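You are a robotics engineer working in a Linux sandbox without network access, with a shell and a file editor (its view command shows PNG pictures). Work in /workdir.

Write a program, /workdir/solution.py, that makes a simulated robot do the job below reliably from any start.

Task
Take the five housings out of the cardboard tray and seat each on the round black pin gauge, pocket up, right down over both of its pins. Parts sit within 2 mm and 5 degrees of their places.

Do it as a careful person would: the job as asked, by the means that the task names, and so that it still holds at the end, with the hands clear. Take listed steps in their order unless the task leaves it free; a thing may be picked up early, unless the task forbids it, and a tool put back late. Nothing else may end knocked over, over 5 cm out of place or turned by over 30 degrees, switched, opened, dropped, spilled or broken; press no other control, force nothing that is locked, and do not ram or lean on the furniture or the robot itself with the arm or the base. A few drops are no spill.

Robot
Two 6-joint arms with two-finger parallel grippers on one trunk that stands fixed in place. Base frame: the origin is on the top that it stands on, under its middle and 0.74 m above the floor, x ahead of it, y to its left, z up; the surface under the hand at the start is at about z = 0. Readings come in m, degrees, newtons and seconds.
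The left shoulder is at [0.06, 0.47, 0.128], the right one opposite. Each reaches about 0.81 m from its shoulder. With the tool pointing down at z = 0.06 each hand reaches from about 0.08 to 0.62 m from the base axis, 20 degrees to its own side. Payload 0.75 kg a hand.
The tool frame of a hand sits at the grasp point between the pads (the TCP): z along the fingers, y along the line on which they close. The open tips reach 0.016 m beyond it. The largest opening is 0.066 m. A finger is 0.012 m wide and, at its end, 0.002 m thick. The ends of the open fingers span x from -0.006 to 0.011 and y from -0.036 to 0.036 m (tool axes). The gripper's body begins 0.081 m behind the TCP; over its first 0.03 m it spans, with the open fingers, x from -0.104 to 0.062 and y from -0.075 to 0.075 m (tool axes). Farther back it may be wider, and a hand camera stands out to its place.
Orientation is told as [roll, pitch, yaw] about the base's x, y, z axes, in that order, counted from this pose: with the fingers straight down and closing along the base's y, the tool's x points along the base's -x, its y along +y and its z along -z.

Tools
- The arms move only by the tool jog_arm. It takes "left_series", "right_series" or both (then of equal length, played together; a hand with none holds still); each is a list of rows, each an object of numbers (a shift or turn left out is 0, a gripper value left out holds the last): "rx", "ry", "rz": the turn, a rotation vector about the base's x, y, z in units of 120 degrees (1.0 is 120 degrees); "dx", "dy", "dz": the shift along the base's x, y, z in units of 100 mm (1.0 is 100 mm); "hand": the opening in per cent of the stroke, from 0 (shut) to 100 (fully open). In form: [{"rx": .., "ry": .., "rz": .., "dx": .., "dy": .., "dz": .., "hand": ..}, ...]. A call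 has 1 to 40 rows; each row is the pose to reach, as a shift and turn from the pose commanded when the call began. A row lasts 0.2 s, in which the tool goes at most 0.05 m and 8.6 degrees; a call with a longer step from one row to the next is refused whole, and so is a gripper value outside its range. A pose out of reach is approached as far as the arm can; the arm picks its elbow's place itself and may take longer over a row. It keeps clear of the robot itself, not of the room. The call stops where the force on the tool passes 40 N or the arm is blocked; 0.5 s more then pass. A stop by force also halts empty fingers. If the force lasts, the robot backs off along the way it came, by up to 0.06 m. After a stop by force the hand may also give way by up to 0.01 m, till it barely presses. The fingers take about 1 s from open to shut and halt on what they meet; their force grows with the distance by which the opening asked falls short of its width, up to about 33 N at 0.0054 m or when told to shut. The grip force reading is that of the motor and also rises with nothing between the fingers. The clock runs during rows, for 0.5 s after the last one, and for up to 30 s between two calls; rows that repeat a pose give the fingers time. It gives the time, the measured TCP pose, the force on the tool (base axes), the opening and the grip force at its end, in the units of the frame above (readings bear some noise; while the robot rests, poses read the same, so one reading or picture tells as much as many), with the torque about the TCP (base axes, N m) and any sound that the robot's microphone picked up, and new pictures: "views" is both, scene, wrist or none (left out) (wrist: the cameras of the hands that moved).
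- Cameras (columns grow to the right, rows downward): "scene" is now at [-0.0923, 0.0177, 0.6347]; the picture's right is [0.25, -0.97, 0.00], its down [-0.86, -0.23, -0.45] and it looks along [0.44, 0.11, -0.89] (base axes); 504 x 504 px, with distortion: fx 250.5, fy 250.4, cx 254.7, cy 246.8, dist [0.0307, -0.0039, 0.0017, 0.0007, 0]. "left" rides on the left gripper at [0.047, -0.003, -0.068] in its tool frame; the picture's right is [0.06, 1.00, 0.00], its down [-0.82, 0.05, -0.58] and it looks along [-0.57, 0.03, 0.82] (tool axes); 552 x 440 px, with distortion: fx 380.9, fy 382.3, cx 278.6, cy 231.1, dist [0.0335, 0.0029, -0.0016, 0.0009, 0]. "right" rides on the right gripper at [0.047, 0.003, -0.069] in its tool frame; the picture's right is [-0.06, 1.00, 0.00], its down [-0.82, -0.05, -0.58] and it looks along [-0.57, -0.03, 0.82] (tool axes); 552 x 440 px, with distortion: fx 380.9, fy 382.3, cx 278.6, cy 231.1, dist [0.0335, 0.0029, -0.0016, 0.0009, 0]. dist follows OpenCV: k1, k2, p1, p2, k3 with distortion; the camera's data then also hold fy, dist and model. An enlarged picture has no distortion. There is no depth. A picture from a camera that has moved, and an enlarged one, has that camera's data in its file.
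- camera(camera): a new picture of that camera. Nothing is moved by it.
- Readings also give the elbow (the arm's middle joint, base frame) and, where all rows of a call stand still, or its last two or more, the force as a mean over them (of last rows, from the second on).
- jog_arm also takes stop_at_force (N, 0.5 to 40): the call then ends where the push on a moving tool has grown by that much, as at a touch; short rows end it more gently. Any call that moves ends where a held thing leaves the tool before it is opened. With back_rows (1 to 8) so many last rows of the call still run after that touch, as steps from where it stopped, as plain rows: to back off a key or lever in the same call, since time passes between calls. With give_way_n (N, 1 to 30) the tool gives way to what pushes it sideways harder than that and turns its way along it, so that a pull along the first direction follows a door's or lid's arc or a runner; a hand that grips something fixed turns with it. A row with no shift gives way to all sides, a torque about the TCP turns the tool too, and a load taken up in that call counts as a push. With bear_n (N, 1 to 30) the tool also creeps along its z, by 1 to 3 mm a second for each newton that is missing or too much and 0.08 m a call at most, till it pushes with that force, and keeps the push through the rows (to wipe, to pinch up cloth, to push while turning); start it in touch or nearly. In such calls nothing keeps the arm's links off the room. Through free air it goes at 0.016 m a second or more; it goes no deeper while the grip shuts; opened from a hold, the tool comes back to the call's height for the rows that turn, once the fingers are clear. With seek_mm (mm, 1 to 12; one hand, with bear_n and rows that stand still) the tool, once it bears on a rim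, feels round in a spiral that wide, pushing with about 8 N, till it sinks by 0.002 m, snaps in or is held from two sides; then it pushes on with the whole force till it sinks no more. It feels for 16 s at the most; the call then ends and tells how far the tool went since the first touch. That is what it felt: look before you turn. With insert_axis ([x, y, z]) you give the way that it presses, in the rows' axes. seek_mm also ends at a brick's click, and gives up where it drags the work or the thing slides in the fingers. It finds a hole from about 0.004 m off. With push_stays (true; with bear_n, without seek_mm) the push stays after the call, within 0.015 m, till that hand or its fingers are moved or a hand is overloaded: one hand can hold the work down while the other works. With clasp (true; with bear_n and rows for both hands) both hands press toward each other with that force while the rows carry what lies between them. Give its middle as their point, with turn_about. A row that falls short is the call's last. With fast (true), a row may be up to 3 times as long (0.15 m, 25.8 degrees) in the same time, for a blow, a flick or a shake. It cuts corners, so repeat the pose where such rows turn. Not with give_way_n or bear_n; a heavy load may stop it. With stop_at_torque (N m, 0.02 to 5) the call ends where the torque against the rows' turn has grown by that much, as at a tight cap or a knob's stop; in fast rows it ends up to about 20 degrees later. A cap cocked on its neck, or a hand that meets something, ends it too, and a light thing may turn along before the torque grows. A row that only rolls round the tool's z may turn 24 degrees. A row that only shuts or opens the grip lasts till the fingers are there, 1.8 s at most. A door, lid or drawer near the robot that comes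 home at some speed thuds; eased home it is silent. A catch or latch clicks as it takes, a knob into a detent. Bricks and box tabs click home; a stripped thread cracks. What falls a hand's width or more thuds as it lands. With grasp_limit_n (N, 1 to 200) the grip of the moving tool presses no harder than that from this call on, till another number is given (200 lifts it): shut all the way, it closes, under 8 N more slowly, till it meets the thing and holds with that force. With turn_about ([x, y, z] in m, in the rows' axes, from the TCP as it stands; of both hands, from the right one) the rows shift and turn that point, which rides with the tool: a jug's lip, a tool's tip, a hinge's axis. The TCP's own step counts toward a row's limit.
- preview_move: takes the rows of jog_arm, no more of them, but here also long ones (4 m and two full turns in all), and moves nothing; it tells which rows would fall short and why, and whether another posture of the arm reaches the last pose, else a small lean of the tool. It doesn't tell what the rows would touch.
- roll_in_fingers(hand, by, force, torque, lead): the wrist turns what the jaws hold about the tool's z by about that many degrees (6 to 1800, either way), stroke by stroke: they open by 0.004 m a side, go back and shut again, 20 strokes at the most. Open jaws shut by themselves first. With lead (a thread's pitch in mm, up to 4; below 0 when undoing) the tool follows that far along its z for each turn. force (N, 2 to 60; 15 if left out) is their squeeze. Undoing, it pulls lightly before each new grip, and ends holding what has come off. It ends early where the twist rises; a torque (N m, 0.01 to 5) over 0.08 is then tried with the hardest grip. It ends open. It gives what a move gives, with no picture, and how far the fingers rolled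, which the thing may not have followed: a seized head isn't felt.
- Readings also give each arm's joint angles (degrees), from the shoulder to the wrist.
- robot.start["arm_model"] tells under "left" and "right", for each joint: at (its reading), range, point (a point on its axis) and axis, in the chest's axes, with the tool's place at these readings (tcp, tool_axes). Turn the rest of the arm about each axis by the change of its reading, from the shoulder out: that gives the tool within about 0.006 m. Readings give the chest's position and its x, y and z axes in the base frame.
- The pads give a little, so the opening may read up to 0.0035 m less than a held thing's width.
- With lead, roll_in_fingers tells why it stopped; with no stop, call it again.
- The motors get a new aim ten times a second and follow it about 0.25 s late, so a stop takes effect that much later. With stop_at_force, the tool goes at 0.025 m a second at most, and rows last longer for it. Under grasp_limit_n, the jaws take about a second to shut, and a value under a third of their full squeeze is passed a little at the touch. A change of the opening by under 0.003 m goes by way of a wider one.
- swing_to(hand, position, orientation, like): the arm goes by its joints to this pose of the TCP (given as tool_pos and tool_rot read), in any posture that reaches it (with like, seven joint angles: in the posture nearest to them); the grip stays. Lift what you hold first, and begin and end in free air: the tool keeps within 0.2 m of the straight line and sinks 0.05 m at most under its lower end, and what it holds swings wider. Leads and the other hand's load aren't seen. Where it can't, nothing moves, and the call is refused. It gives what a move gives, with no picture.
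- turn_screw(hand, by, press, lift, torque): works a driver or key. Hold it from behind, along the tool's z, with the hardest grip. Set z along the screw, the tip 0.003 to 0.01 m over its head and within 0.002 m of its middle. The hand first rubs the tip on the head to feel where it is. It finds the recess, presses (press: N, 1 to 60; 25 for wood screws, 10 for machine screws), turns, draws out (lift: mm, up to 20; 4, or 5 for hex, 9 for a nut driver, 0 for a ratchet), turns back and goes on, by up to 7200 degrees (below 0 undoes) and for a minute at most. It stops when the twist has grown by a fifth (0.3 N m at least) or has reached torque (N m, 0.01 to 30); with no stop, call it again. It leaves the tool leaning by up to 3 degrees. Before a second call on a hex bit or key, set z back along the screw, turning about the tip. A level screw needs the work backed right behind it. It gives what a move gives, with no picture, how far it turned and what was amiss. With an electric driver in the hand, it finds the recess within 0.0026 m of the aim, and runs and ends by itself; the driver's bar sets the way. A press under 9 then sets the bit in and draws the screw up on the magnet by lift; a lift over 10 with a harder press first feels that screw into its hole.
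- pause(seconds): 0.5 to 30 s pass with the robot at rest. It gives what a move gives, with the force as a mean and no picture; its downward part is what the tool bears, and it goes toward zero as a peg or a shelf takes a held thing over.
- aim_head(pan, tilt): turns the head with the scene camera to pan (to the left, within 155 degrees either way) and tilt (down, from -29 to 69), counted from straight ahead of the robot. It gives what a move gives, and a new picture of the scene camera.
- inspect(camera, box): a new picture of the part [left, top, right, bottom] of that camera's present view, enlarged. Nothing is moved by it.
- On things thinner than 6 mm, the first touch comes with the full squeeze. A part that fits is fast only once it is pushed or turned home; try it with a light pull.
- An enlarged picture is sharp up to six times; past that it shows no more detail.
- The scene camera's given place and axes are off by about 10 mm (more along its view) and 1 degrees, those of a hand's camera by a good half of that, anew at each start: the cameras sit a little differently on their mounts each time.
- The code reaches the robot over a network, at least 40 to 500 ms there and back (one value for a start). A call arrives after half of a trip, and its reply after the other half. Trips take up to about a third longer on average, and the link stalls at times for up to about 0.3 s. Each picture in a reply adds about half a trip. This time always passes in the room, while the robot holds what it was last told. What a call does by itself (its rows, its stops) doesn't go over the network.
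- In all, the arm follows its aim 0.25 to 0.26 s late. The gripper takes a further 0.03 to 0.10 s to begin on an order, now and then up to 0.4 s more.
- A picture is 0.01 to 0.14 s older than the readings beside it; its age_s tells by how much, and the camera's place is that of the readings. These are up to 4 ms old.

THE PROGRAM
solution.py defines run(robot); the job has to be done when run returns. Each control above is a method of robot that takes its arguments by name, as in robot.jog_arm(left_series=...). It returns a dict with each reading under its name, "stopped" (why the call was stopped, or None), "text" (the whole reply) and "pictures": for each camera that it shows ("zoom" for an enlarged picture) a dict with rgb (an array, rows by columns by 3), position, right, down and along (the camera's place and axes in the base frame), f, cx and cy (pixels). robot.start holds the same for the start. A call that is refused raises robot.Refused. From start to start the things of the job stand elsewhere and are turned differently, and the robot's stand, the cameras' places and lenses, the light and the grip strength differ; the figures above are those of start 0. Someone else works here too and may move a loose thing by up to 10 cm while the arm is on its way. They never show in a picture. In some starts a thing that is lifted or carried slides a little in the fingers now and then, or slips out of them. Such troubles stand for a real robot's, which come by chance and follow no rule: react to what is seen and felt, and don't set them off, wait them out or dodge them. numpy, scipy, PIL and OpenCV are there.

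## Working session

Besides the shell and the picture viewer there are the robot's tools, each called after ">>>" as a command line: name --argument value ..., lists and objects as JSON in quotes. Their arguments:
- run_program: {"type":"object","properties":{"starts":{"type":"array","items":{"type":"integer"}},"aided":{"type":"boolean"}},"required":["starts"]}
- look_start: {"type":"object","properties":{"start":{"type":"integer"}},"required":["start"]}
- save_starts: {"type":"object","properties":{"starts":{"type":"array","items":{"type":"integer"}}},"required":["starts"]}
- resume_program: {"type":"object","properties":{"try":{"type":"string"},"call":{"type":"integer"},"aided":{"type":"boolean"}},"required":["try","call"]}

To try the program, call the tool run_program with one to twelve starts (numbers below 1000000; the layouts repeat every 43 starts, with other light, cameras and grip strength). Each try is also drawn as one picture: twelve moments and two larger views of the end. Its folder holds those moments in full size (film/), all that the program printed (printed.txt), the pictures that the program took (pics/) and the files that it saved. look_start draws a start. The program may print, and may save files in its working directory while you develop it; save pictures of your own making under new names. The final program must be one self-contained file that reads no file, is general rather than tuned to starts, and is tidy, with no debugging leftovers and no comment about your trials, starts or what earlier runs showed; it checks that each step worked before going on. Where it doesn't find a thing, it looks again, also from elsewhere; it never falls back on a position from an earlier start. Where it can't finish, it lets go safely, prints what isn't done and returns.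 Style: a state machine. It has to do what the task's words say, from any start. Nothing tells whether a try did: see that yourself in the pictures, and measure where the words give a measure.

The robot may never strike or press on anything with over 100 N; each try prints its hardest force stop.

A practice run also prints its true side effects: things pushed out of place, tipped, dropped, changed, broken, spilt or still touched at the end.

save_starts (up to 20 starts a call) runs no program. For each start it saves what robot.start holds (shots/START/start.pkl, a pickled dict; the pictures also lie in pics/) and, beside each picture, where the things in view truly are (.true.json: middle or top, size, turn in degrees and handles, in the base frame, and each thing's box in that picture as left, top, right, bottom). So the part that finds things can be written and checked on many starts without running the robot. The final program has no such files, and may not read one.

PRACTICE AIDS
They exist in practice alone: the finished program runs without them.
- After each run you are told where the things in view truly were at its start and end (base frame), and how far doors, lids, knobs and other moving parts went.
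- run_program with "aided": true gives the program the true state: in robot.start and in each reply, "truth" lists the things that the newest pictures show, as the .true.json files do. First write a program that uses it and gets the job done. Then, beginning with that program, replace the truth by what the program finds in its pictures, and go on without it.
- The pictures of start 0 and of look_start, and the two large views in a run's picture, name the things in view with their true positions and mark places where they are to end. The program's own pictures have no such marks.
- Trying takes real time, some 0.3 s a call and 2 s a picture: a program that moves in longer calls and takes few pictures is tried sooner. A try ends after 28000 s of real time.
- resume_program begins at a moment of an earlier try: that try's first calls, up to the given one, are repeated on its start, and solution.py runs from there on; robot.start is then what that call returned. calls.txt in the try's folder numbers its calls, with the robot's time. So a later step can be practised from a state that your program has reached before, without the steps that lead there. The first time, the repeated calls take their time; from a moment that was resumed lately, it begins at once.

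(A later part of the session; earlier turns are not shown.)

View /workdir/view/a.png

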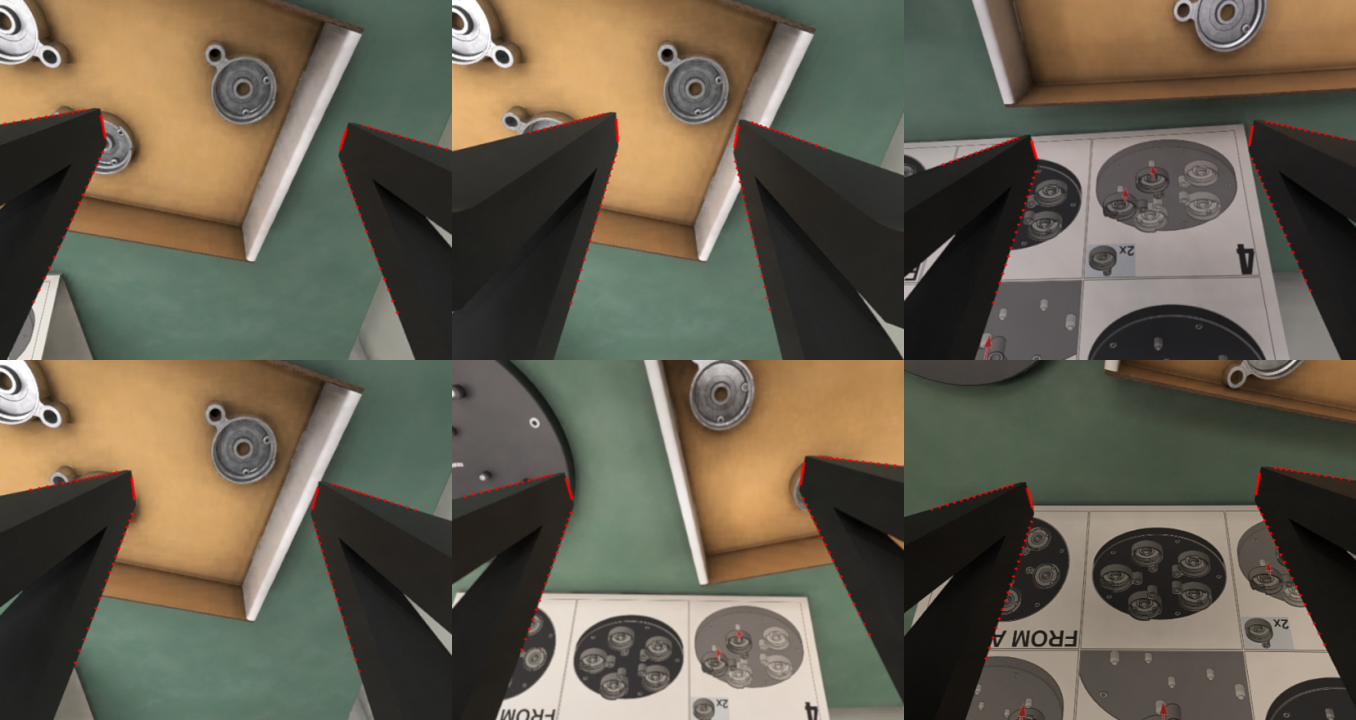

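```bash
cd /workdir
mkdir -p src; cat > src/a_geometry.py <<'E'
"""Seat five housings on the pin gauge.

The head camera surveys the bench. A housing that the gauge's arm cannot take across its
diameter is first carried, pinched by its rim, to a free spot. Every grip and every seating
is guided by the hand camera, which measures the parts against models of their edges.
All lengths are in metres and all poses are 4 x 4 matrices.
"""
from dataclasses import dataclass

import cv2
import numpy as np
from scipy import ndimage
from scipy.spatial.transform import Rotation

COUNT = 5
DEG = np.pi / 180

# Housing. Origin: on the bore's axis at the underside; x points to the ear.
BODY_RADIUS, POCKET_RADIUS, STEP_RADIUS = 0.0253, 0.02345, 0.0212
HOUSING_HEIGHT, STEP_HEIGHT = 0.017, 0.0093
EAR_OFFSET, EAR_RADIUS = 0.0338, 0.0071
NOTCH = (208, 268)

# Gauge. Origin: the middle of the plate's top; x points to one of the stations.
PLATE_RADIUS, PLATE_HEIGHT = 0.1032, 0.012
STATION_RADIUS, SCREW_RADIUS = 0.06765, 0.0934
BORE_PIN_HEIGHT, EAR_PIN_HEIGHT = 0.0119, 0.009

# Tray. Origin: the middle of its underside; y runs along it.
TRAY_OUTER, TRAY_INNER = np.array([0.103, 0.2295]), np.array([0.100, 0.2175])
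TRAY_HEIGHT, TRAY_FLOOR = 0.052, 0.003

# Gripper. The grip frame has the tool's axes and lies midway between the fingertips.
TIP_IN_TOOL = np.array([0.0036, 0.0, 0.016])
STROKE = 0.066
POINTING_DOWN = np.diag([-1.0, 1.0, -1.0, 1.0])


# ---------------------------------------------------------------- poses

def frame(position=(0, 0, 0), turn=(0, 0, 0)):
    """The pose with this position and rotation vector."""
    pose = np.eye(4)
    pose[:3, :3] = cv2.Rodrigues(np.asarray(turn, float))[0]
    pose[:3, 3] = position
    return pose


def level_frame(position, yaw):
    return frame(position, (0, 0, yaw))


def frame_from_axes(axes, position):
    left, _, right = np.linalg.svd(np.asarray(axes, float).T)
    pose = frame(position)
    pose[:3, :3] = left @ right
    return pose


def inverse(pose):
    return np.linalg.inv(pose)


def place(pose, points):
    return np.asarray(points, float) @ pose[:3, :3].T + pose[:3, 3]


def turn_of(pose):
    return Rotation.from_matrix(pose[:3, :3]).as_rotvec()


def yaw_of(pose):
    return np.arctan2(pose[1, 0] - pose[0, 1], pose[0, 0] + pose[1, 1])


def tilt_of(pose):
    return np.arccos(np.clip(pose[2, 2], -1, 1))


def difference(goal, pose):
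    """Shift and rotation vector, in the outer axes, that take pose to goal."""
    return np.r_[goal[:3, 3] - pose[:3, 3], turn_of(goal @ inverse(pose))]


def moved(pose, shift=(0, 0, 0), turn=(0, 0, 0)):
    """The pose shifted, and turned about its own origin, in the outer axes."""
    result = frame(turn=turn) @ pose
    result[:3, 3] = pose[:3, 3] + shift
    return result


def raised(pose, height):
    return moved(pose, (0, 0, height))


def wrap(angle):
    return (angle + np.pi) % (2 * np.pi) - np.pi


def spacing(first, second):
    """Horizontal distance between two poses."""
    return np.linalg.norm(first[:2, 3] - second[:2, 3])


def station(number):
    """A seated housing's pose in the gauge's frame."""
    return level_frame((0, 0, 0), number * 2 * np.pi / COUNT) @ level_frame((STATION_RADIUS, 0, 0), np.pi)


def grid(*axes):
    return np.stack(np.meshgrid(*axes, indexing="ij"), -1).reshape(-1, len(axes))


E
cat > src/b_vision.py <<'E'
# ---------------------------------------------------------------- pictures

def sample(image, pixels):
    """Bilinear samples of an image; zero outside it."""
    flat = np.clip(np.asarray(pixels, np.float32).reshape(-1, 2), -1e4, 1e4)
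    count = len(flat)
    padded = np.pad(flat, ((0, -count % 1024), (0, 0))).reshape(-1, 1024, 2)
    values = cv2.remap(image, padded, None, cv2.INTER_LINEAR, borderMode=cv2.BORDER_CONSTANT)
    return values.reshape(-1, *image.shape[2:])[:count].reshape(*np.shape(pixels)[:-1], *image.shape[2:])


def direction_field(image, blur, faint=0.02):
    """Edge directions as doubled-angle vectors, near unit length on any distinct edge."""
    smooth = np.log(cv2.GaussianBlur(image.astype(np.float32), (0, 0), blur) + 15)
    slope = cv2.Sobel(smooth, cv2.CV_32F, 1, 0) / 8 + 1j * cv2.Sobel(smooth, cv2.CV_32F, 0, 1) / 8
    doubled = (slope ** 2).sum(2)
    doubled /= np.abs(doubled) + faint ** 2
    return np.dstack([doubled.real, doubled.imag]).astype(np.float32)


def camera_pose(picture):
    return frame_from_axes([picture["right"], picture["down"], picture["along"]], picture["position"])


def peaks(score, reach, least):
    """Indices of the local maxima of an array, best first."""
    found = np.argwhere((score == ndimage.maximum_filter(score, reach)) & (score > least))
    return found[np.argsort(-score[tuple(found.T)])]


class View:
    """A picture together with the believed pose of its camera."""

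    def __init__(self, picture, pose):
        self.rgb = picture["rgb"]
        self.pose = pose
        self.focal = np.array([picture["f"], picture.get("fy", picture["f"])], float)
        self.centre = np.array([picture["cx"], picture["cy"]], float)
        self.distortion = np.array(picture.get("dist", np.zeros(5)), float)
        self.size = np.array(self.rgb.shape[1::-1])
        self.smooth = cv2.GaussianBlur(self.rgb.astype(np.float32), (0, 0), 0.7)
        self.clear = np.zeros(self.rgb.shape[:2], np.float32)
        self.clear[3:-3, 3:-3] = 1
        self.fields = {}

    @property
    def eye(self):
        return self.pose[:3, 3]

    def project(self, points):
        local = (np.asarray(points, float) - self.eye) @ self.pose[:3, :3]
        x, y = np.moveaxis(np.clip(local[..., :2] / np.maximum(local[..., 2:], 1e-3), -2, 2), -1, 0)
        k1, k2, p1, p2, k3 = self.distortion
        r = x * x + y * y
        gain = 1 + r * (k1 + r * (k2 + r * k3))
        bent = [x * gain + 2 * p1 * x * y + p2 * (r + 2 * x * x), y * gain + p1 * (r + 2 * y * y) + 2 * p2 * x * y]
        return np.stack(bent, -1) * self.focal + self.centre

    def pixels_per_metre(self, point):
        return self.focal[0] / max((point - self.eye) @ self.pose[:3, 2], 0.02)

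    def sees(self, points):
        return sample(self.clear, self.project(points)) > 0.99

    def hide(self, points, margin=3):
        """Leave out the part of the picture that the hull of these points covers."""
        hull = cv2.convexHull(np.round(self.project(points)).astype(np.int32))
        cv2.fillConvexPoly(self.clear, hull, 0)
        cv2.polylines(self.clear, [hull], True, 0, 2 * margin)

    def field(self, blur):
        if blur not in self.fields:
            self.fields[blur] = direction_field(self.rgb, blur, 0.03 / np.sqrt(blur))
        return self.fields[blur]

    def plan(self, low, high, height, step):
        """The level plane at this height seen from above: places, colours and what is in view."""
        xs, ys = (np.arange(a, b, step) for a, b in zip(low, high))
        points = grid(xs, ys, [height]).reshape(len(xs), len(ys), 3)
        shrink = self.pixels_per_metre(points[len(xs) // 2, len(ys) // 2]) * step
        image = cv2.GaussianBlur(self.rgb.astype(np.float32), (0, 0), max(0.3, 0.4 * shrink))
        pixels = self.project(points)
        return points, sample(image, pixels), sample(self.clear, pixels) > 0.99


# ---------------------------------------------------------------- edge models

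class Outline:
    """Points on a thing's edges, with tangents, and the names of the parts they lie on.

    sense is +1 where the picture is darker to the tangent's right, -1 where it is brighter,
    and 0 where it may be either.
    """

    def __init__(self, pieces, facing=None):
        self.points = np.vstack([piece[1] for piece in pieces])
        self.tangents = np.vstack([piece[2] for piece in pieces])
        self.parts = np.concatenate([[piece[0]] * len(piece[1]) for piece in pieces])
        self.sense = np.concatenate([[piece[3]] * len(piece[1]) for piece in pieces])
        self.facing = facing

    def on(self, *parts):
        return np.isin(self.parts, parts)

    def project(self, view, pose):
        """Pixels, unit normals and visibility of the points."""
        pixels = view.project(place(pose, self.points))
        along = view.project(place(pose, self.points + 1e-4 * self.tangents)) - pixels
        along /= np.linalg.norm(along, axis=1, keepdims=True) + 1e-12
        shown = sample(view.clear, pixels) > 0.99
        if self.facing:
            shown &= self.facing(self, place(inverse(pose), view.eye))
        return pixels, np.c_[-along[:, 1], along[:, 0]], shown

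    def agreement(self, view, pose, blur=1.0):
        """How well the picture's edges run along each point (-1 to 1), and which points show."""
        pixels, normals, shown = self.project(view, pose)
        doubled = np.c_[normals[:, 0] ** 2 - normals[:, 1] ** 2, 2 * normals[:, 0] * normals[:, 1]]
        return (sample(view.field(blur), pixels) * doubled).sum(1), shown

    def quality(self, view, pose, parts=None, blur=1.0):
        values, shown = self.agreement(view, pose, blur)
        chosen = self.on(*parts) if parts else np.ones(len(shown), bool)
        return values[shown & chosen].sum() / max((shown & chosen).sum(), 0.3 * chosen.sum())

    def nearest_edges(self, view, pose, reach):
        """For each point, the best edge within reach along its normal."""
        pixels, normals, shown = self.project(view, pose)
        offsets = np.arange(-np.ceil(reach) - 1, np.ceil(reach) + 1.1, 0.5)
        profile = sample(view.smooth, pixels[:, None] + normals[:, None] * offsets[:, None])
        slope = (profile[:, :-2] - profile[:, 2:]) / (profile.mean((1, 2), keepdims=True) + 20)
        strength = np.linalg.norm(slope, axis=2)
        peak = (strength[:, 1:-1] > strength[:, :-2]) & (strength[:, 1:-1] >= strength[:, 2:])
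        peak &= slope[:, 1:-1].sum(2) * self.sense[:, None] >= 0
        merit = peak * np.sqrt(strength[:, 1:-1]) * np.exp(-(offsets[2:-2] / reach) ** 2)
        rows, best = np.arange(len(pixels)), merit.argmax(1)
        before, top, after = (strength[rows, best + k] for k in range(3))
        offset = offsets[best + 2] + 0.25 * np.clip((before - after) / np.minimum(before - 2 * top + after, -1e-9), -1, 1)
        weight = shown * peak[rows, best] * np.clip((top - 0.02) / 0.06, 0, 1)
        return pixels + normals * offset[:, None], normals, weight

    def fit(self, view, pose, reaches, slack, parts=None):
        """Refine a pose. slack: how far it may shift and turn, in its own axes."""
        start, change = pose, np.zeros(6)
        stiffness = 1 / np.asarray(slack, float)
        nudges = np.eye(6) * 1e-5

        def pixels(values):
            return view.project(place(start @ frame(values[:3], values[3:]), self.points))

        for reach in reaches:
            edges, normals, weight = self.nearest_edges(view, pose, reach)
            if parts:
                weight = weight * self.on(*parts)
            here = pixels(change)
            slopes = np.stack([((pixels(change + nudge) - here) * normals).sum(1) for nudge in nudges], 1) * 1e5
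            gaps, step = ((edges - here) * normals).sum(1), np.zeros(6)
            for scale in reach * np.array([0.6, 0.4, 0.25, 0.2, 0.2]):
                trust = weight / (1 + ((gaps - slopes @ step) / scale) ** 2) / max(1.0, reach / 2) ** 2
                normal = slopes.T @ (slopes * trust[:, None]) + np.diag(stiffness ** 2)
                step = np.linalg.solve(normal, slopes.T @ (gaps * trust) - stiffness ** 2 * change)
            change = change + step
            pose = start @ frame(change[:3], change[3:])
        return pose


def arc(part, centre, radius, count, gaps=(), sense=0):
    degrees = (np.arange(count) + 0.5) * 360 / count
    for low, high in gaps:
        degrees = degrees[(degrees - low) % 360 > high - low]
    cos, sin, zero = np.cos(degrees * DEG), np.sin(degrees * DEG), 0 * degrees
    return part, np.asarray(centre) + radius * np.c_[cos, sin, zero], np.c_[-sin, cos, zero], sense


def line(part, start, end, count, sense=0):
    start, end = np.array(start), np.array(end)
    tangent = (end - start) / np.linalg.norm(end - start)
    return part, np.linspace(start, end, count), np.tile(tangent, (count, 1)), sense


def outward_facing(outline, eye):
    """Cosine between the line of sight and each point's level outward normal."""
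    sight = eye - outline.points
    outward = np.cross(outline.tangents, (0, 0, 1))
    return (sight * outward).sum(1) / np.linalg.norm(sight, axis=1)


def housing_facing(outline, eye):
    points, sight = outline.points, eye - outline.points

    def radius_at(height):
        crossing = points + sight * ((height - points[:, 2]) / sight[:, 2])[:, None]
        return np.hypot(crossing[:, 0], crossing[:, 1])

    shown = ~outline.on("step", "floor", "boss") | (radius_at(HOUSING_HEIGHT) < POCKET_RADIUS - 0.0008)
    return shown & ~(outline.on("floor") & (radius_at(0.0082) < 0.0085))


def gauge_facing(outline, eye):
    facing = outward_facing(outline, eye)
    return np.select([outline.on("shoulder"), outline.on("foot"), outline.on("edge")],
                     [facing > 0.1, facing > 0.1, facing < -0.05], True)


def tray_facing(outline, eye):
    return ~outline.on("foot") | (outward_facing(outline, eye) > 0.1)


def housing_outline():
    top, ear = (0, 0, HOUSING_HEIGHT), (EAR_OFFSET, 0, HOUSING_HEIGHT + 0.0001)
    return Outline([
        arc("rim", top, BODY_RADIUS, 110, [NOTCH, (-16, 16)]),
        arc("pocket", top, POCKET_RADIUS, 100, [NOTCH]),
        arc("step", (0, 0, STEP_HEIGHT), STEP_RADIUS, 50, [(128, 152), (222, 246)]),
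        arc("floor", (0, 0, 0.00278), 0.01257, 40),
        arc("boss", (0, 0, 0.00822), 0.00778, 36),
        arc("boss", (0, 0, 0.00822), 0.00517, 36),
        arc("ear", ear, EAR_RADIUS, 40, [(130, 230)]),
        arc("ear", ear, 0.00431, 30),
    ], housing_facing)


def gauge_marks():
    """Middles of the bright spots: bore pin tops, ear pin tops and screw heads."""
    rings = [(STATION_RADIUS, BORE_PIN_HEIGHT, 0), (STATION_RADIUS - EAR_OFFSET, EAR_PIN_HEIGHT, 0), (SCREW_RADIUS, 0.001, 0.5)]
    return np.array([[place(level_frame((0, 0, 0), (k + phase) * 2 * np.pi / COUNT), (radius, 0, height))
                      for k in range(COUNT)] for radius, height, phase in rings])


def gauge_outline():
    pieces = [arc("edge", (0, 0, -0.0005), PLATE_RADIUS - 0.0003, 120), arc("foot", (0, 0, -PLATE_HEIGHT), PLATE_RADIUS, 120)]
    for bore_pin, ear_pin, screw in zip(*GAUGE_MARKS):
        pieces += [arc("pin", bore_pin, 0.0029, 16, sense=1), arc("pin", ear_pin, 0.0023, 14, sense=1),
                   arc("screw", screw, 0.00405, 28, sense=1)]
    return Outline(pieces, gauge_facing)


def tray_outline():
    corners = TRAY_OUTER * [(1, -1), (1, 1), (-1, 1), (-1, -1)]
    pieces = []
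    for start, end in zip(corners, np.roll(corners, -1, 0)):
        start, end = start + 0.04 * (end - start), end + 0.04 * (start - end)
        count = int(np.linalg.norm(end - start) / 0.008)
        pieces += [line("rim", (*start, TRAY_HEIGHT), (*end, TRAY_HEIGHT), count), line("foot", (*start, 0), (*end, 0), count)]
    return Outline(pieces, tray_facing)


def finger_outline(opening):
    """The fingers' silhouette as the hand camera sees it, in the grip frame."""
    inner = opening / 2 - 0.00013
    top, top_way = np.array([0.005, inner + 0.00135, 0]), np.array([0.199, 0.434, -1])
    low, low_way = np.array([-0.00494, inner, 0]), np.array([-0.358, 0.097, -1])
    sides = [(top + 0.024 * top_way, top + 0.003 * top_way, 16), ((0.003, inner, 0), (-0.003, inner, 0), 10),
             (low + 0.003 * low_way, low + 0.04 * low_way, 18)]
    return Outline([line("finger", np.multiply(start, (1, side, 1)), np.multiply(end, (1, side, 1)), count, -side)
                    for side in (-1, 1) for start, end, count in sides])


def finger_corners(opening, side, length=0.06):
    """Corners of one finger's wedge in the grip frame."""
    inner = opening / 2
    tip = grid([-0.005, 0.005], [inner, inner + 0.002], [0])
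    root = grid([-0.005 - 0.36 * length, 0.005 + 0.22 * length], [inner + 0.09 * length, inner + 0.002 + 0.42 * length], [-length])
    return np.vstack([tip, root]) * (1, side, 1)


GAUGE_MARKS = gauge_marks()
HOUSING, GAUGE, TRAY = housing_outline(), gauge_outline(), tray_outline()
ROUND_PARTS = ("rim", "pocket", "step", "floor", "boss")
BODY_HULL = np.vstack([arc("", (0, 0, z), BODY_RADIUS, 24)[1] for z in (0, HOUSING_HEIGHT)])
EAR_HULL = np.vstack([arc("", (x, 0, z), EAR_RADIUS, 12)[1] for z in (0, HOUSING_HEIGHT) for x in (0.024, EAR_OFFSET)])

# How far a fit may move a thing: shifts, then turns, in the thing's own axes.
FREE = (0.02, 0.02, 0.02, 0.1, 0.1, 0.1)
LYING_FLAT = (0.02, 0.02, 0.0005, 0.003, 0.003, 0.1)


def hide_housing(view, pose):
    view.hide(place(pose, BODY_HULL))
    view.hide(place(pose, EAR_HULL))


# ---------------------------------------------------------------- finding things

def find_fingers(view, grip, opening):
    """The grip frame's pose, searched near where it is expected, and the fit's quality."""
    outline = finger_outline(opening)
    _, normals, _ = outline.project(view, grip)
    across = 3 * normals * outline.sense[:, None]
    brightness = np.log(view.smooth.max(2) + 10)
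    shift = np.zeros(3)
    for span, step in ((0.021, 0.0015), (0.0015, 0.0005)):
        steps = np.arange(-span, span + step / 2, step)
        shifts = shift + grid(steps, steps, steps)
        pixels = view.project(place(grip, outline.points + shifts[:, None]))
        contrast = sample(brightness, pixels - across) - sample(brightness, pixels + across)
        shift = shifts[np.clip(contrast, -0.5, 0.5).mean(1).argmax()]
    pose = outline.fit(view, grip @ frame(shift), (4, 3, 2, 2), (0.01, 0.01, 0.01, 0.004, 0.004, 0.004))
    return pose, outline.quality(view, pose)


def ring_scores(field, radii):
    """At each pixel, how well circles of these radii about it follow the picture's edges."""
    half = int(max(radii)) + 3
    down, right = np.mgrid[-half:half + 1, -half:half + 1]
    weight = sum(np.exp(-((np.hypot(down, right) - radius) / 0.8) ** 2) for radius in radii)
    doubled = np.exp(2j * np.arctan2(down, right)) * weight / weight.sum()
    return sum(cv2.filter2D(field[..., k], -1, kernel.astype(np.float32), borderType=cv2.BORDER_CONSTANT)
               for k, kernel in enumerate((doubled.real, doubled.imag)))


def find_rims(view, low, high, floor, scales, step, least):
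    """Level poses, best first, at which a housing's rim may lie."""
    points, image, seen = view.plan(low, high, floor + HOUSING_HEIGHT, step)
    field = direction_field(image, 0.8, 0.03) * ndimage.binary_erosion(seen, iterations=2)[..., None]
    scores = np.stack([ring_scores(field, np.array([BODY_RADIUS, POCKET_RADIUS]) * scale / step) for scale in scales])
    reach = int(0.006 / step) | 1
    return [frame(view.eye + (points[row, column] - view.eye) / scales[k] - (0, 0, HOUSING_HEIGHT))
            for k, row, column in peaks(scores, (3, reach, reach), least)]


@dataclass
class Sighting:
    pose: np.ndarray
    quality: float


def measure_housing(view, pose, slack=FREE, reach=0.0015):
    """Fit a housing whose pose is about known."""
    first = max(2.0, reach * view.pixels_per_metre(pose[:3, 3]))
    pose = HOUSING.fit(view, pose, np.geomspace(first, 1.5, 5), slack)
    return Sighting(pose, min(HOUSING.quality(view, pose), HOUSING.quality(view, pose, ["ear"]) + 0.25))


def identify_housing(view, pose, slack):
    """Fit a housing at a rim's place, with the way that its ear points still unknown."""
    first = max(2.0, 0.0018 * view.pixels_per_metre(pose[:3, 3]))
    pose = HOUSING.fit(view, pose, np.geomspace(first, 2, 4), slack, ROUND_PARTS)
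    turned = [pose @ level_frame((0, 0, 0), yaw) for yaw in np.arange(0, 360, 3) * DEG]
    scores = np.array([HOUSING.quality(view, option, ["ear"]) for option in turned])
    best = scores.argmax()
    other = np.where(np.abs(wrap((np.arange(len(scores)) - best) * 3 * DEG)) > 20 * DEG, scores, -1).argmax()
    return max((measure_housing(view, turned[k], slack) for k in (best, other)), key=lambda seen: seen.quality)


def find_housings(view, low, high, floor, scales, slack, tries=14):
    """The housings in a region of the picture, best first."""
    found = []
    for rim in find_rims(view, low, high, floor, scales, 0.001, 0.2)[:tries]:
        if not any(seen.quality > 0.65 and spacing(seen.pose, rim) < 0.035 for seen in found):
            found.append(identify_housing(view, rim, slack))
    return distinct(found)


def distinct(sightings, least=0.45):
    kept = []
    for seen in sorted(sightings, key=lambda seen: -seen.quality):
        if seen.quality > least and all(spacing(seen.pose, other.pose) > 0.035 for other in kept):
            kept.append(seen)
    return kept


def find_discs(view, low, high):
    """Places, best first, of dark discs of the gauge's size."""
    step = 0.003
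    points, image, seen = view.plan(low, high, PLATE_HEIGHT, step)
    field = direction_field(image, 1.0, 0.04) * seen[..., None]
    rings = np.max([ring_scores(field, [PLATE_RADIUS * scale / step]) for scale in (0.95, 0.975, 1, 1.025, 1.05)], 0)
    brightness = np.log(image.mean(2) + 10)
    dark = cv2.blur(brightness, (45, 45)) < np.median(brightness[seen])
    return [points[row, column] for row, column in peaks(rings * dark, 31, 0.3)]


def spot_image(view, point):
    """Small spots that are brighter than their surroundings, as the pin tops and screws are."""
    size = int(0.012 * view.pixels_per_metre(point)) | 1
    brightness = np.log(view.smooth.min(2) + 15)
    kernel = cv2.getStructuringElement(cv2.MORPH_ELLIPSE, (size, size))
    return np.clip(cv2.morphologyEx(brightness, cv2.MORPH_TOPHAT, kernel) - 0.15, 0, 0.4) * view.clear


def find_gauge(view, pose, shift, turn):
    """The gauge, searched by its pins and screws within this shift and turn of a pose."""
    marks = GAUGE_MARKS.reshape(-1, 3)
    spots = spot_image(view, pose[:3, 3])
    scale = view.pixels_per_metre(pose[:3, 3])
    sight = pose[:3, 3] - view.eye
    sight /= np.linalg.norm(sight)
    step = 0.003
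    blurred = np.sqrt(cv2.GaussianBlur(spots, (0, 0), 0.8 * step * scale))
    steps = np.arange(-shift, shift + step / 2, step)
    shifts = grid(steps, steps, [0])
    depth = np.linalg.norm(pose[:3, 3] - view.eye)
    options = []
    for yaw, stretch in grid(np.arange(-turn, turn + DEG, 2 * DEG), np.arange(-0.12, 0.121, 0.03)):
        turned = moved(pose, sight * depth * stretch, (0, 0, yaw))
        scores = sample(blurred, view.project(place(turned, marks) + shifts[:, None])).sum(1)
        options.append((scores.max(), moved(turned, shifts[scores.argmax()])))
    options.sort(key=lambda option: -option[0])
    return max((measure_gauge(view, option, 0.004) for _, option in options[:4]), key=lambda seen: seen.quality)


def measure_gauge(view, pose, reach=0.002, slack=FREE):
    """Fit the gauge whose pose is about known."""
    first = max(2.0, reach * view.pixels_per_metre(pose[:3, 3]))
    pose = GAUGE.fit(view, pose, np.geomspace(first, 1.5, 7), slack)
    return Sighting(pose, GAUGE.quality(view, pose, ["pin", "screw"]))


def find_tray(view, low, high):
    """The tray, found by its brown inside."""
    points, image, seen = view.plan(low, high, TRAY_HEIGHT, 0.003)
    warmth = np.log(image[..., 0] + 10) - np.log(image[..., 2] + 10)
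    warmth = cv2.GaussianBlur(warmth, (0, 0), 1.0) * seen
    usual, warmest = np.percentile(warmth[seen], [60, 98.5])
    labels, count = ndimage.label(ndimage.binary_opening(warmth > usual + 0.6 * (warmest - usual)))
    if not count:
        return None
    inside = points[labels == np.bincount(labels[labels > 0]).argmax()][:, :2]
    centre, sides, degrees = cv2.minAreaRect(inside.astype(np.float32))
    rough = level_frame((*centre, 0), (degrees + 90 * (sides[0] > sides[1])) * DEG)
    options = [rough @ frame((x, y, 0)) for x, y in grid(np.arange(-0.012, 0.013, 0.004), np.arange(-0.036, 0.037, 0.004))]
    options.sort(key=lambda option: -TRAY.quality(view, option))
    fits = [TRAY.fit(view, option, (3, 2, 2, 1.5), LYING_FLAT) for option in options[:3]]
    return max((Sighting(pose, TRAY.quality(view, pose)) for pose in fits), key=lambda seen: seen.quality)


E
cat > build.sh <<'E'
#!/bin/bash
# usage: build.sh [dev tail files...]
cd /workdir; cat src/*.py "$@" > solution.py; cat src/*.py > dev/lib.py
E
chmod +x build.sh; ./build.sh; cat > dev/t1.py <<'E'
import sys,pickle,json,time; sys.path.insert(0,'dev')
from lib import *
lo,hi=(-0.05,-0.65),(0.75,0.7)
for i in range(43):
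    s=pickle.load(open(f'shots/{i}/start.pkl','rb')); T=json.load(open(f'shots/{i}/pics/000_scene.true.json'))['things']
    p=s['pictures']['scene']; v=View(p,camera_pose(p)); t0=time.time()
    d=find_discs(v,lo,hi); tr=find_tray(v,lo,hi); tt=[x for x in T if 'tray' in x['name']][0]
    rims=find_rims(v,lo,hi,0.003,[0.95,1,1.05],0.002,0.15)
    e=tr.pose[:2,3]-tt['centre'][:2]
    rank=[]
    for x in T:
        if 'hous' in x['name']:
            c=np.array(x['centre'][:2])-0.0078*np.array([np.cos(x['yaw']*DEG),np.sin(x['yaw']*DEG)])+e
            r=[k for k,m in enumerate(rims) if np.linalg.norm(m[:2,3]-c)<0.015]; rank.append(r[0] if r else -1)
    fq=[]
    for h in('left','right'):
        p=s['pictures'][h]; w=View(p,camera_pose(p)); g=frame(s[h+'_tool_pos'],Rotation.from_euler('xyz',s[h+'_tool_rot'],degrees=True).as_rotvec())@POINTING_DOWN@frame(TIP_IN_TOOL)
        f,q=find_fingers(w,g,s[h+'_gripper_width']); fq.append(round(float(q),2))
    print(i,[x[:2].round(2).tolist() for x in d],(e*1000).round(),round((yaw_of(tr.pose)/DEG-tt['yaw']+90)%180-90,1),round(tr.quality,2),sorted(rank),len(rims),fq,round(time.time()-t0,1))
E
python3 dev/t1.py
```

```text
0 [[0.32, -0.14], [0.63, -0.04], [0.61, -0.13], [0.05, 0.45], [0.63, 0.1], [0.64, 0.02], [0.06, -0.45]] [-12. -14.] 0.2 0.87 [0, 2, 5, 19, 65] 581 [0.98, 0.99] 2.4
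1 [[0.16, 0.23], [0.28, -0.3], [0.05, 0.45], [0.08, -0.51], [0.24, -0.24]] [  4. -12.] 0.7 0.97 [5, 6, 8, 9, 10] 531 [0.99, 0.99] 2.3
2 [[0.3, -0.14], [0.61, -0.15], [0.07, -0.47], [0.6, -0.01], [0.08, 0.45], [0.59, -0.24], [0.4, 0.53]] [ 17. -11.] 0.1 0.95 [0, 8, 59, 64, 110] 659 [0.99, 0.99] 2.3
3 [[0.33, -0.24], [0.63, -0.08], [0.62, -0.02], [0.06, -0.48], [0.06, 0.46], [0.26, 0.43], [0.66, 0.34], [0.61, -0.15], [0.63, 0.2]] [-3. -9.] 0.1 0.95 [-1, 0, 1, 2, 7] 610 [0.98, 0.99] 2.3
4 [[0.27, -0.19], [0.06, -0.46], [0.06, 0.46], [0.27, 0.48], [0.39, -0.54], [0.56, -0.02], [0.64, 0.54], [0.64, -0.12], [0.6, 0.36]] [-5. -8.] -0.4 0.94 [1, 2, 3, 26, 79] 864 [0.97, 0.99] 2.4
5 [[0.22, -0.26], [0.04, -0.49], [0.53, 0.03], [0.06, 0.44], [0.54, -0.29], [0.39, -0.55], [0.65, -0.12], [0.52, -0.08], [0.69, 0.01], [0.74, 0.02]] [ -8. -20.] -0.5 0.96 [-1, -1, 0, 2, 5] 706 [0.99, 0.98] 2.6
6 [[0.36, -0.24], [0.6, -0.34], [0.64, -0.14], [0.08, -0.47], [0.08, 0.47], [0.64, -0.03], [0.63, -0.24], [0.47, -0.51]] [25.  4.] -0.6 0.96 [-1, -1, -1, 58, 70] 751 [0.95, 0.97] 2.5
7 [[0.24, -0.22], [0.57, -0.21], [0.08, 0.48], [0.08, -0.44], [0.6, -0.08], [0.47, -0.56]] [14. 13.] -1.0 0.96 [1, 4, 17, 155, 235] 776 [0.95, 0.93] 2.6
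8 [[0.33, -0.23], [0.05, -0.46], [0.66, 0.06], [0.06, 0.48], [0.32, 0.33], [0.65, -0.08], [0.48, -0.57], [0.64, -0.18], [0.47, 0.08]] [ 2. 14.] -0.5 0.95 [3, 5, 9, 15, 489] 699 [0.96, 0.97] 2.3
9 [[0.14, -0.25], [0.06, -0.49], [0.06, 0.46], [0.47, -0.17], [0.42, -0.47], [0.27, 0.44], [0.48, -0.24], [0.51, -0.51], [0.47, 0.2], [0.57, -0.0]] [ 5. -2.] 0.1 0.96 [-1, 3, 9, 24, 513] 945 [0.99, 0.97] 2.3
10 [[0.34, -0.22], [0.61, -0.15], [0.6, -0.09], [0.07, -0.44], [0.07, 0.48], [0.4, -0.15], [0.51, -0.58], [0.27, 0.47]] [ 9. 11.] 0.4 0.96 [0, 28, 35, 98, 119] 734 [0.98, 0.95] 2.5
11 [[0.27, -0.18], [0.06, -0.45], [0.05, 0.46], [0.48, 0.05], [0.38, -0.21], [0.38, -0.45], [0.66, 0.09], [0.72, 0.09], [0.57, -0.21]] [ -7. -20.] 0.4 0.74 [-1, 0, 124, 648, 810] 914 [0.98, 0.96] 2.5
12 [[0.33, -0.23], [0.07, -0.45], [0.06, 0.45], [0.52, -0.01], [0.39, -0.44], [0.64, 0.39], [0.58, -0.32], [0.57, -0.24], [0.58, 0.41]] [ -3. -19.] 0.7 0.77 [-1, -1, 0, 1, 3] 770 [0.98, 0.96] 2.2
13 [[0.32, -0.22], [0.55, -0.23], [0.58, -0.13], [0.05, 0.47], [0.05, -0.46], [0.51, -0.31], [0.55, -0.02], [0.51, -0.64]] [-9.  8.] 0.3 0.94 [1, 2, 3, 4, 5] 887 [0.99, 0.96] 2.1
14 [[0.28, -0.16], [0.06, -0.44], [0.06, 0.49], [0.37, -0.42], [0.57, 0.11], [0.38, -0.18], [0.62, 0.41]] [ 0. 29.] -0.9 0.89 [-1, 3, 15, 47, 477] 861 [0.96, 0.96] 2.1
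15 [[0.34, -0.24], [0.58, -0.29], [0.04, 0.46], [0.07, -0.47], [0.59, -0.22], [0.46, -0.59], [0.63, 0.03], [0.68, 0.03], [0.63, -0.09]] [-12.   1.] 1.9 0.92 [-1, -1, -1, 0, 34] 641 [0.99, 0.92] 2.0
16 [[0.34, -0.22], [0.63, -0.09], [0.08, -0.44], [0.08, 0.5], [0.27, 0.45]] [5. 8.] 0.3 0.97 [2, 5, 7, 19, 22] 663 [0.97, 0.97] 2.4
17 [[0.36, -0.24], [0.63, -0.28], [0.63, -0.04], [0.63, -0.19], [0.07, 0.46], [0.63, -0.12], [0.08, -0.47]] [14.  2.] 0.1 0.95 [-1, 0, 1, 12, 38] 628 [0.99, 0.98] 2.4
18 [[0.32, -0.24], [0.04, -0.47], [0.06, 0.48], [0.65, 0.06]] [-4.  3.] -0.7 0.93 [-1, 10, 13, 342, 410] 773 [0.99, 0.97] 2.1
19 [[0.33, -0.24], [0.06, 0.45], [0.06, -0.46], [0.63, -0.07], [0.63, 0.06], [0.43, -0.45], [0.61, 0.27], [0.64, -0.14], [0.63, -0.22]] [ -5. -12.] 0.4 0.95 [0, 2, 6, 382, 744] 792 [0.98, 0.97] 2.4
20 [[0.36, -0.25], [0.08, -0.48], [0.09, 0.46], [0.67, -0.04], [0.47, 0.01]] [28. -1.] -0.6 0.94 [-1, -1, 0, 8, 17] 649 [0.97, 0.95] 2.2
21 [[0.33, -0.25], [0.58, -0.15], [0.58, -0.09], [0.05, 0.46], [0.58, -0.0], [0.06, -0.48], [0.56, -0.24], [0.5, -0.61]] [-5. -6.] 0.1 0.97 [-1, 1, 5, 11, 194] 790 [0.98, 0.96] 2.3
22 [[0.34, -0.24], [0.07, -0.47], [0.07, 0.45], [0.59, -0.27], [0.5, 0.02], [0.44, -0.54], [0.67, -0.11]] [  5. -14.] 0.4 0.85 [-1, -1, 2, 4, 5] 829 [0.97, 0.97] 2.3
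23 [[0.32, -0.23], [0.06, 0.47], [0.57, -0.28], [0.05, -0.47], [0.66, -0.12], [0.42, -0.55], [0.58, -0.0], [0.49, -0.36], [0.52, -0.15]] [-5. -0.] -0.2 0.95 [-1, -1, 0, 2, 585] 758 [0.99, 0.97] 2.1
24 [[0.34, -0.24], [0.6, -0.01], [0.61, -0.26], [0.06, -0.47], [0.07, 0.47], [0.6, -0.16], [0.27, 0.44], [0.45, -0.65]] [10.  3.] -0.3 0.94 [-1, -1, 5, 8, 33] 823 [0.98, 0.97] 2.3
25 [[0.32, -0.22], [0.05, -0.45], [0.05, 0.46], [0.57, 0.15], [0.62, 0.34], [0.38, -0.64], [0.62, -0.25], [0.65, 0.15], [0.6, -0.03]] [-12.   8.] -0.2 0.87 [-1, -1, -1, 1, 22] 702 [0.97, 0.93] 2.3
26 [[0.35, -0.24], [0.65, -0.04], [0.63, -0.35], [0.67, -0.16], [0.06, -0.47], [0.07, 0.49]] [ 9. 12.] -0.6 0.92 [-1, 0, 4, 15, 92] 618 [0.99, 0.99] 2.3
27 [[0.34, -0.24], [0.07, -0.46], [0.07, 0.46], [0.43, 0.28], [0.64, -0.01], [0.63, 0.18]] [11. -6.] -0.5 0.88 [1, 3, 7, 11, 12] 694 [0.99, 0.96] 2.4
28 [[0.29, -0.19], [0.07, 0.51], [0.62, -0.33], [0.61, -0.25], [0.06, -0.46], [0.62, -0.19]] [ 4. 10.] 0.3 0.94 [2, 16, 17, 65, 131] 589 [0.99, 0.97] 2.5
29 [[0.32, -0.23], [0.05, 0.45], [0.06, -0.46], [0.44, -0.54], [0.55, 0.01], [0.45, 0.02], [0.64, 0.45], [0.63, -0.1], [0.74, 0.06], [0.69, 0.04]] [-9. -3.] 0.3 0.82 [-1, 0, 1, 2, 3] 764 [0.99, 0.97] 2.4
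30 [[0.27, -0.24], [0.62, -0.13], [0.55, -0.27], [0.04, -0.47], [0.07, 0.47], [0.6, -0.04], [0.54, -0.02], [0.36, 0.25], [0.36, -0.21], [0.62, 0.18], [0.68, 0.35], [0.57, 0.18]] [ 2. -7.] -1.5 0.94 [-1, -1, 7, 20, 80] 709 [0.97, 0.96] 2.4
31 [[0.35, -0.24], [0.63, -0.04], [0.61, -0.35], [0.63, -0.28], [0.06, 0.48], [0.07, -0.48], [0.62, -0.13], [0.62, -0.19], [0.5, -0.59], [0.43, -0.18]] [ 9. 12.] 0.4 0.96 [1, 6, 19, 22, 30] 772 [0.99, 0.95] 2.6
32 [[0.34, -0.21], [0.63, -0.24], [0.64, -0.03], [0.64, -0.18], [0.08, -0.44], [0.61, -0.32], [0.06, 0.48], [0.48, -0.6]] [ 7. 20.] 0.3 0.96 [-1, 7, 14, 27, 51] 727 [0.98, 0.96] 2.4
33 [[0.33, -0.19], [0.08, 0.51], [0.05, -0.46], [0.66, -0.09], [0.43, -0.53], [0.59, -0.3]] [ 2. 10.] -1.2 0.92 [-1, -1, -1, 32, 86] 667 [0.99, 0.94] 2.6
34 [[0.32, -0.25], [0.05, 0.45], [0.05, -0.48], [0.63, -0.12], [0.69, -0.01], [0.38, -0.54], [0.44, -0.07]] [-10. -11.] 0.3 0.93 [-1, 0, 2, 3, 5] 771 [0.99, 0.97] 2.6
35 [[0.37, -0.25], [0.47, 0.33], [0.11, 0.51], [0.09, -0.46], [0.48, -0.64], [0.61, -0.04]] [42. 11.] -0.6 0.8 [-1, 0, 3, 4, 15] 650 [0.97, 0.99] 2.4
36 [[0.24, -0.23], [0.56, -0.17], [0.59, -0.09], [0.08, 0.51], [0.08, -0.44], [0.55, -0.03]] [11. 18.] -0.2 0.95 [1, 2, 4, 8, 136] 705 [0.98, 0.96] 2.5
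37 [[0.32, -0.19], [0.05, -0.46], [0.66, -0.12], [0.07, 0.46], [0.46, -0.54], [0.4, -0.52]] [ 0. -7.] -0.7 0.86 [-1, -1, 0, 5, 42] 797 [0.96, 0.92] 2.6
38 [[0.24, -0.24], [0.54, -0.28], [0.05, 0.48], [0.07, -0.46], [0.52, -0.21], [0.55, -0.15], [0.5, -0.36], [0.25, 0.47], [0.33, -0.19]] [-3. 11.] 0.4 0.97 [-1, 2, 10, 26, 142] 707 [0.99, 0.95] 2.4
39 [[0.32, -0.23], [0.59, -0.12], [0.05, -0.46], [0.59, -0.21], [0.06, 0.48], [0.63, 0.33], [0.58, -0.06], [0.61, -0.28], [0.27, 0.45]] [-4.  9.] -0.7 0.96 [-1, 4, 24, 43, 92] 690 [0.98, 0.96] 2.7
40 [[0.31, -0.18], [0.64, -0.25], [0.1, 0.51], [0.09, -0.46], [0.66, -0.16], [0.64, -0.1]] [26.  6.] 0.5 0.91 [-1, 6, 10, 30, 260] 584 [0.98, 0.99] 2.5
41 [[0.24, -0.24], [0.59, -0.12], [0.56, -0.29], [0.07, -0.46], [0.07, 0.48], [0.57, -0.21], [0.28, 0.46]] [10. 15.] 0.0 0.97 [-1, 7, 8, 20, 313] 711 [0.97, 0.93] 2.5
42 [[0.34, -0.22], [0.07, 0.47], [0.08, -0.45], [0.36, 0.28], [0.65, -0.26]] [10.  9.] 0.1 0.94 [-1, -1, -1, 5, 60] 641 [0.98, 0.94] 2.2
```

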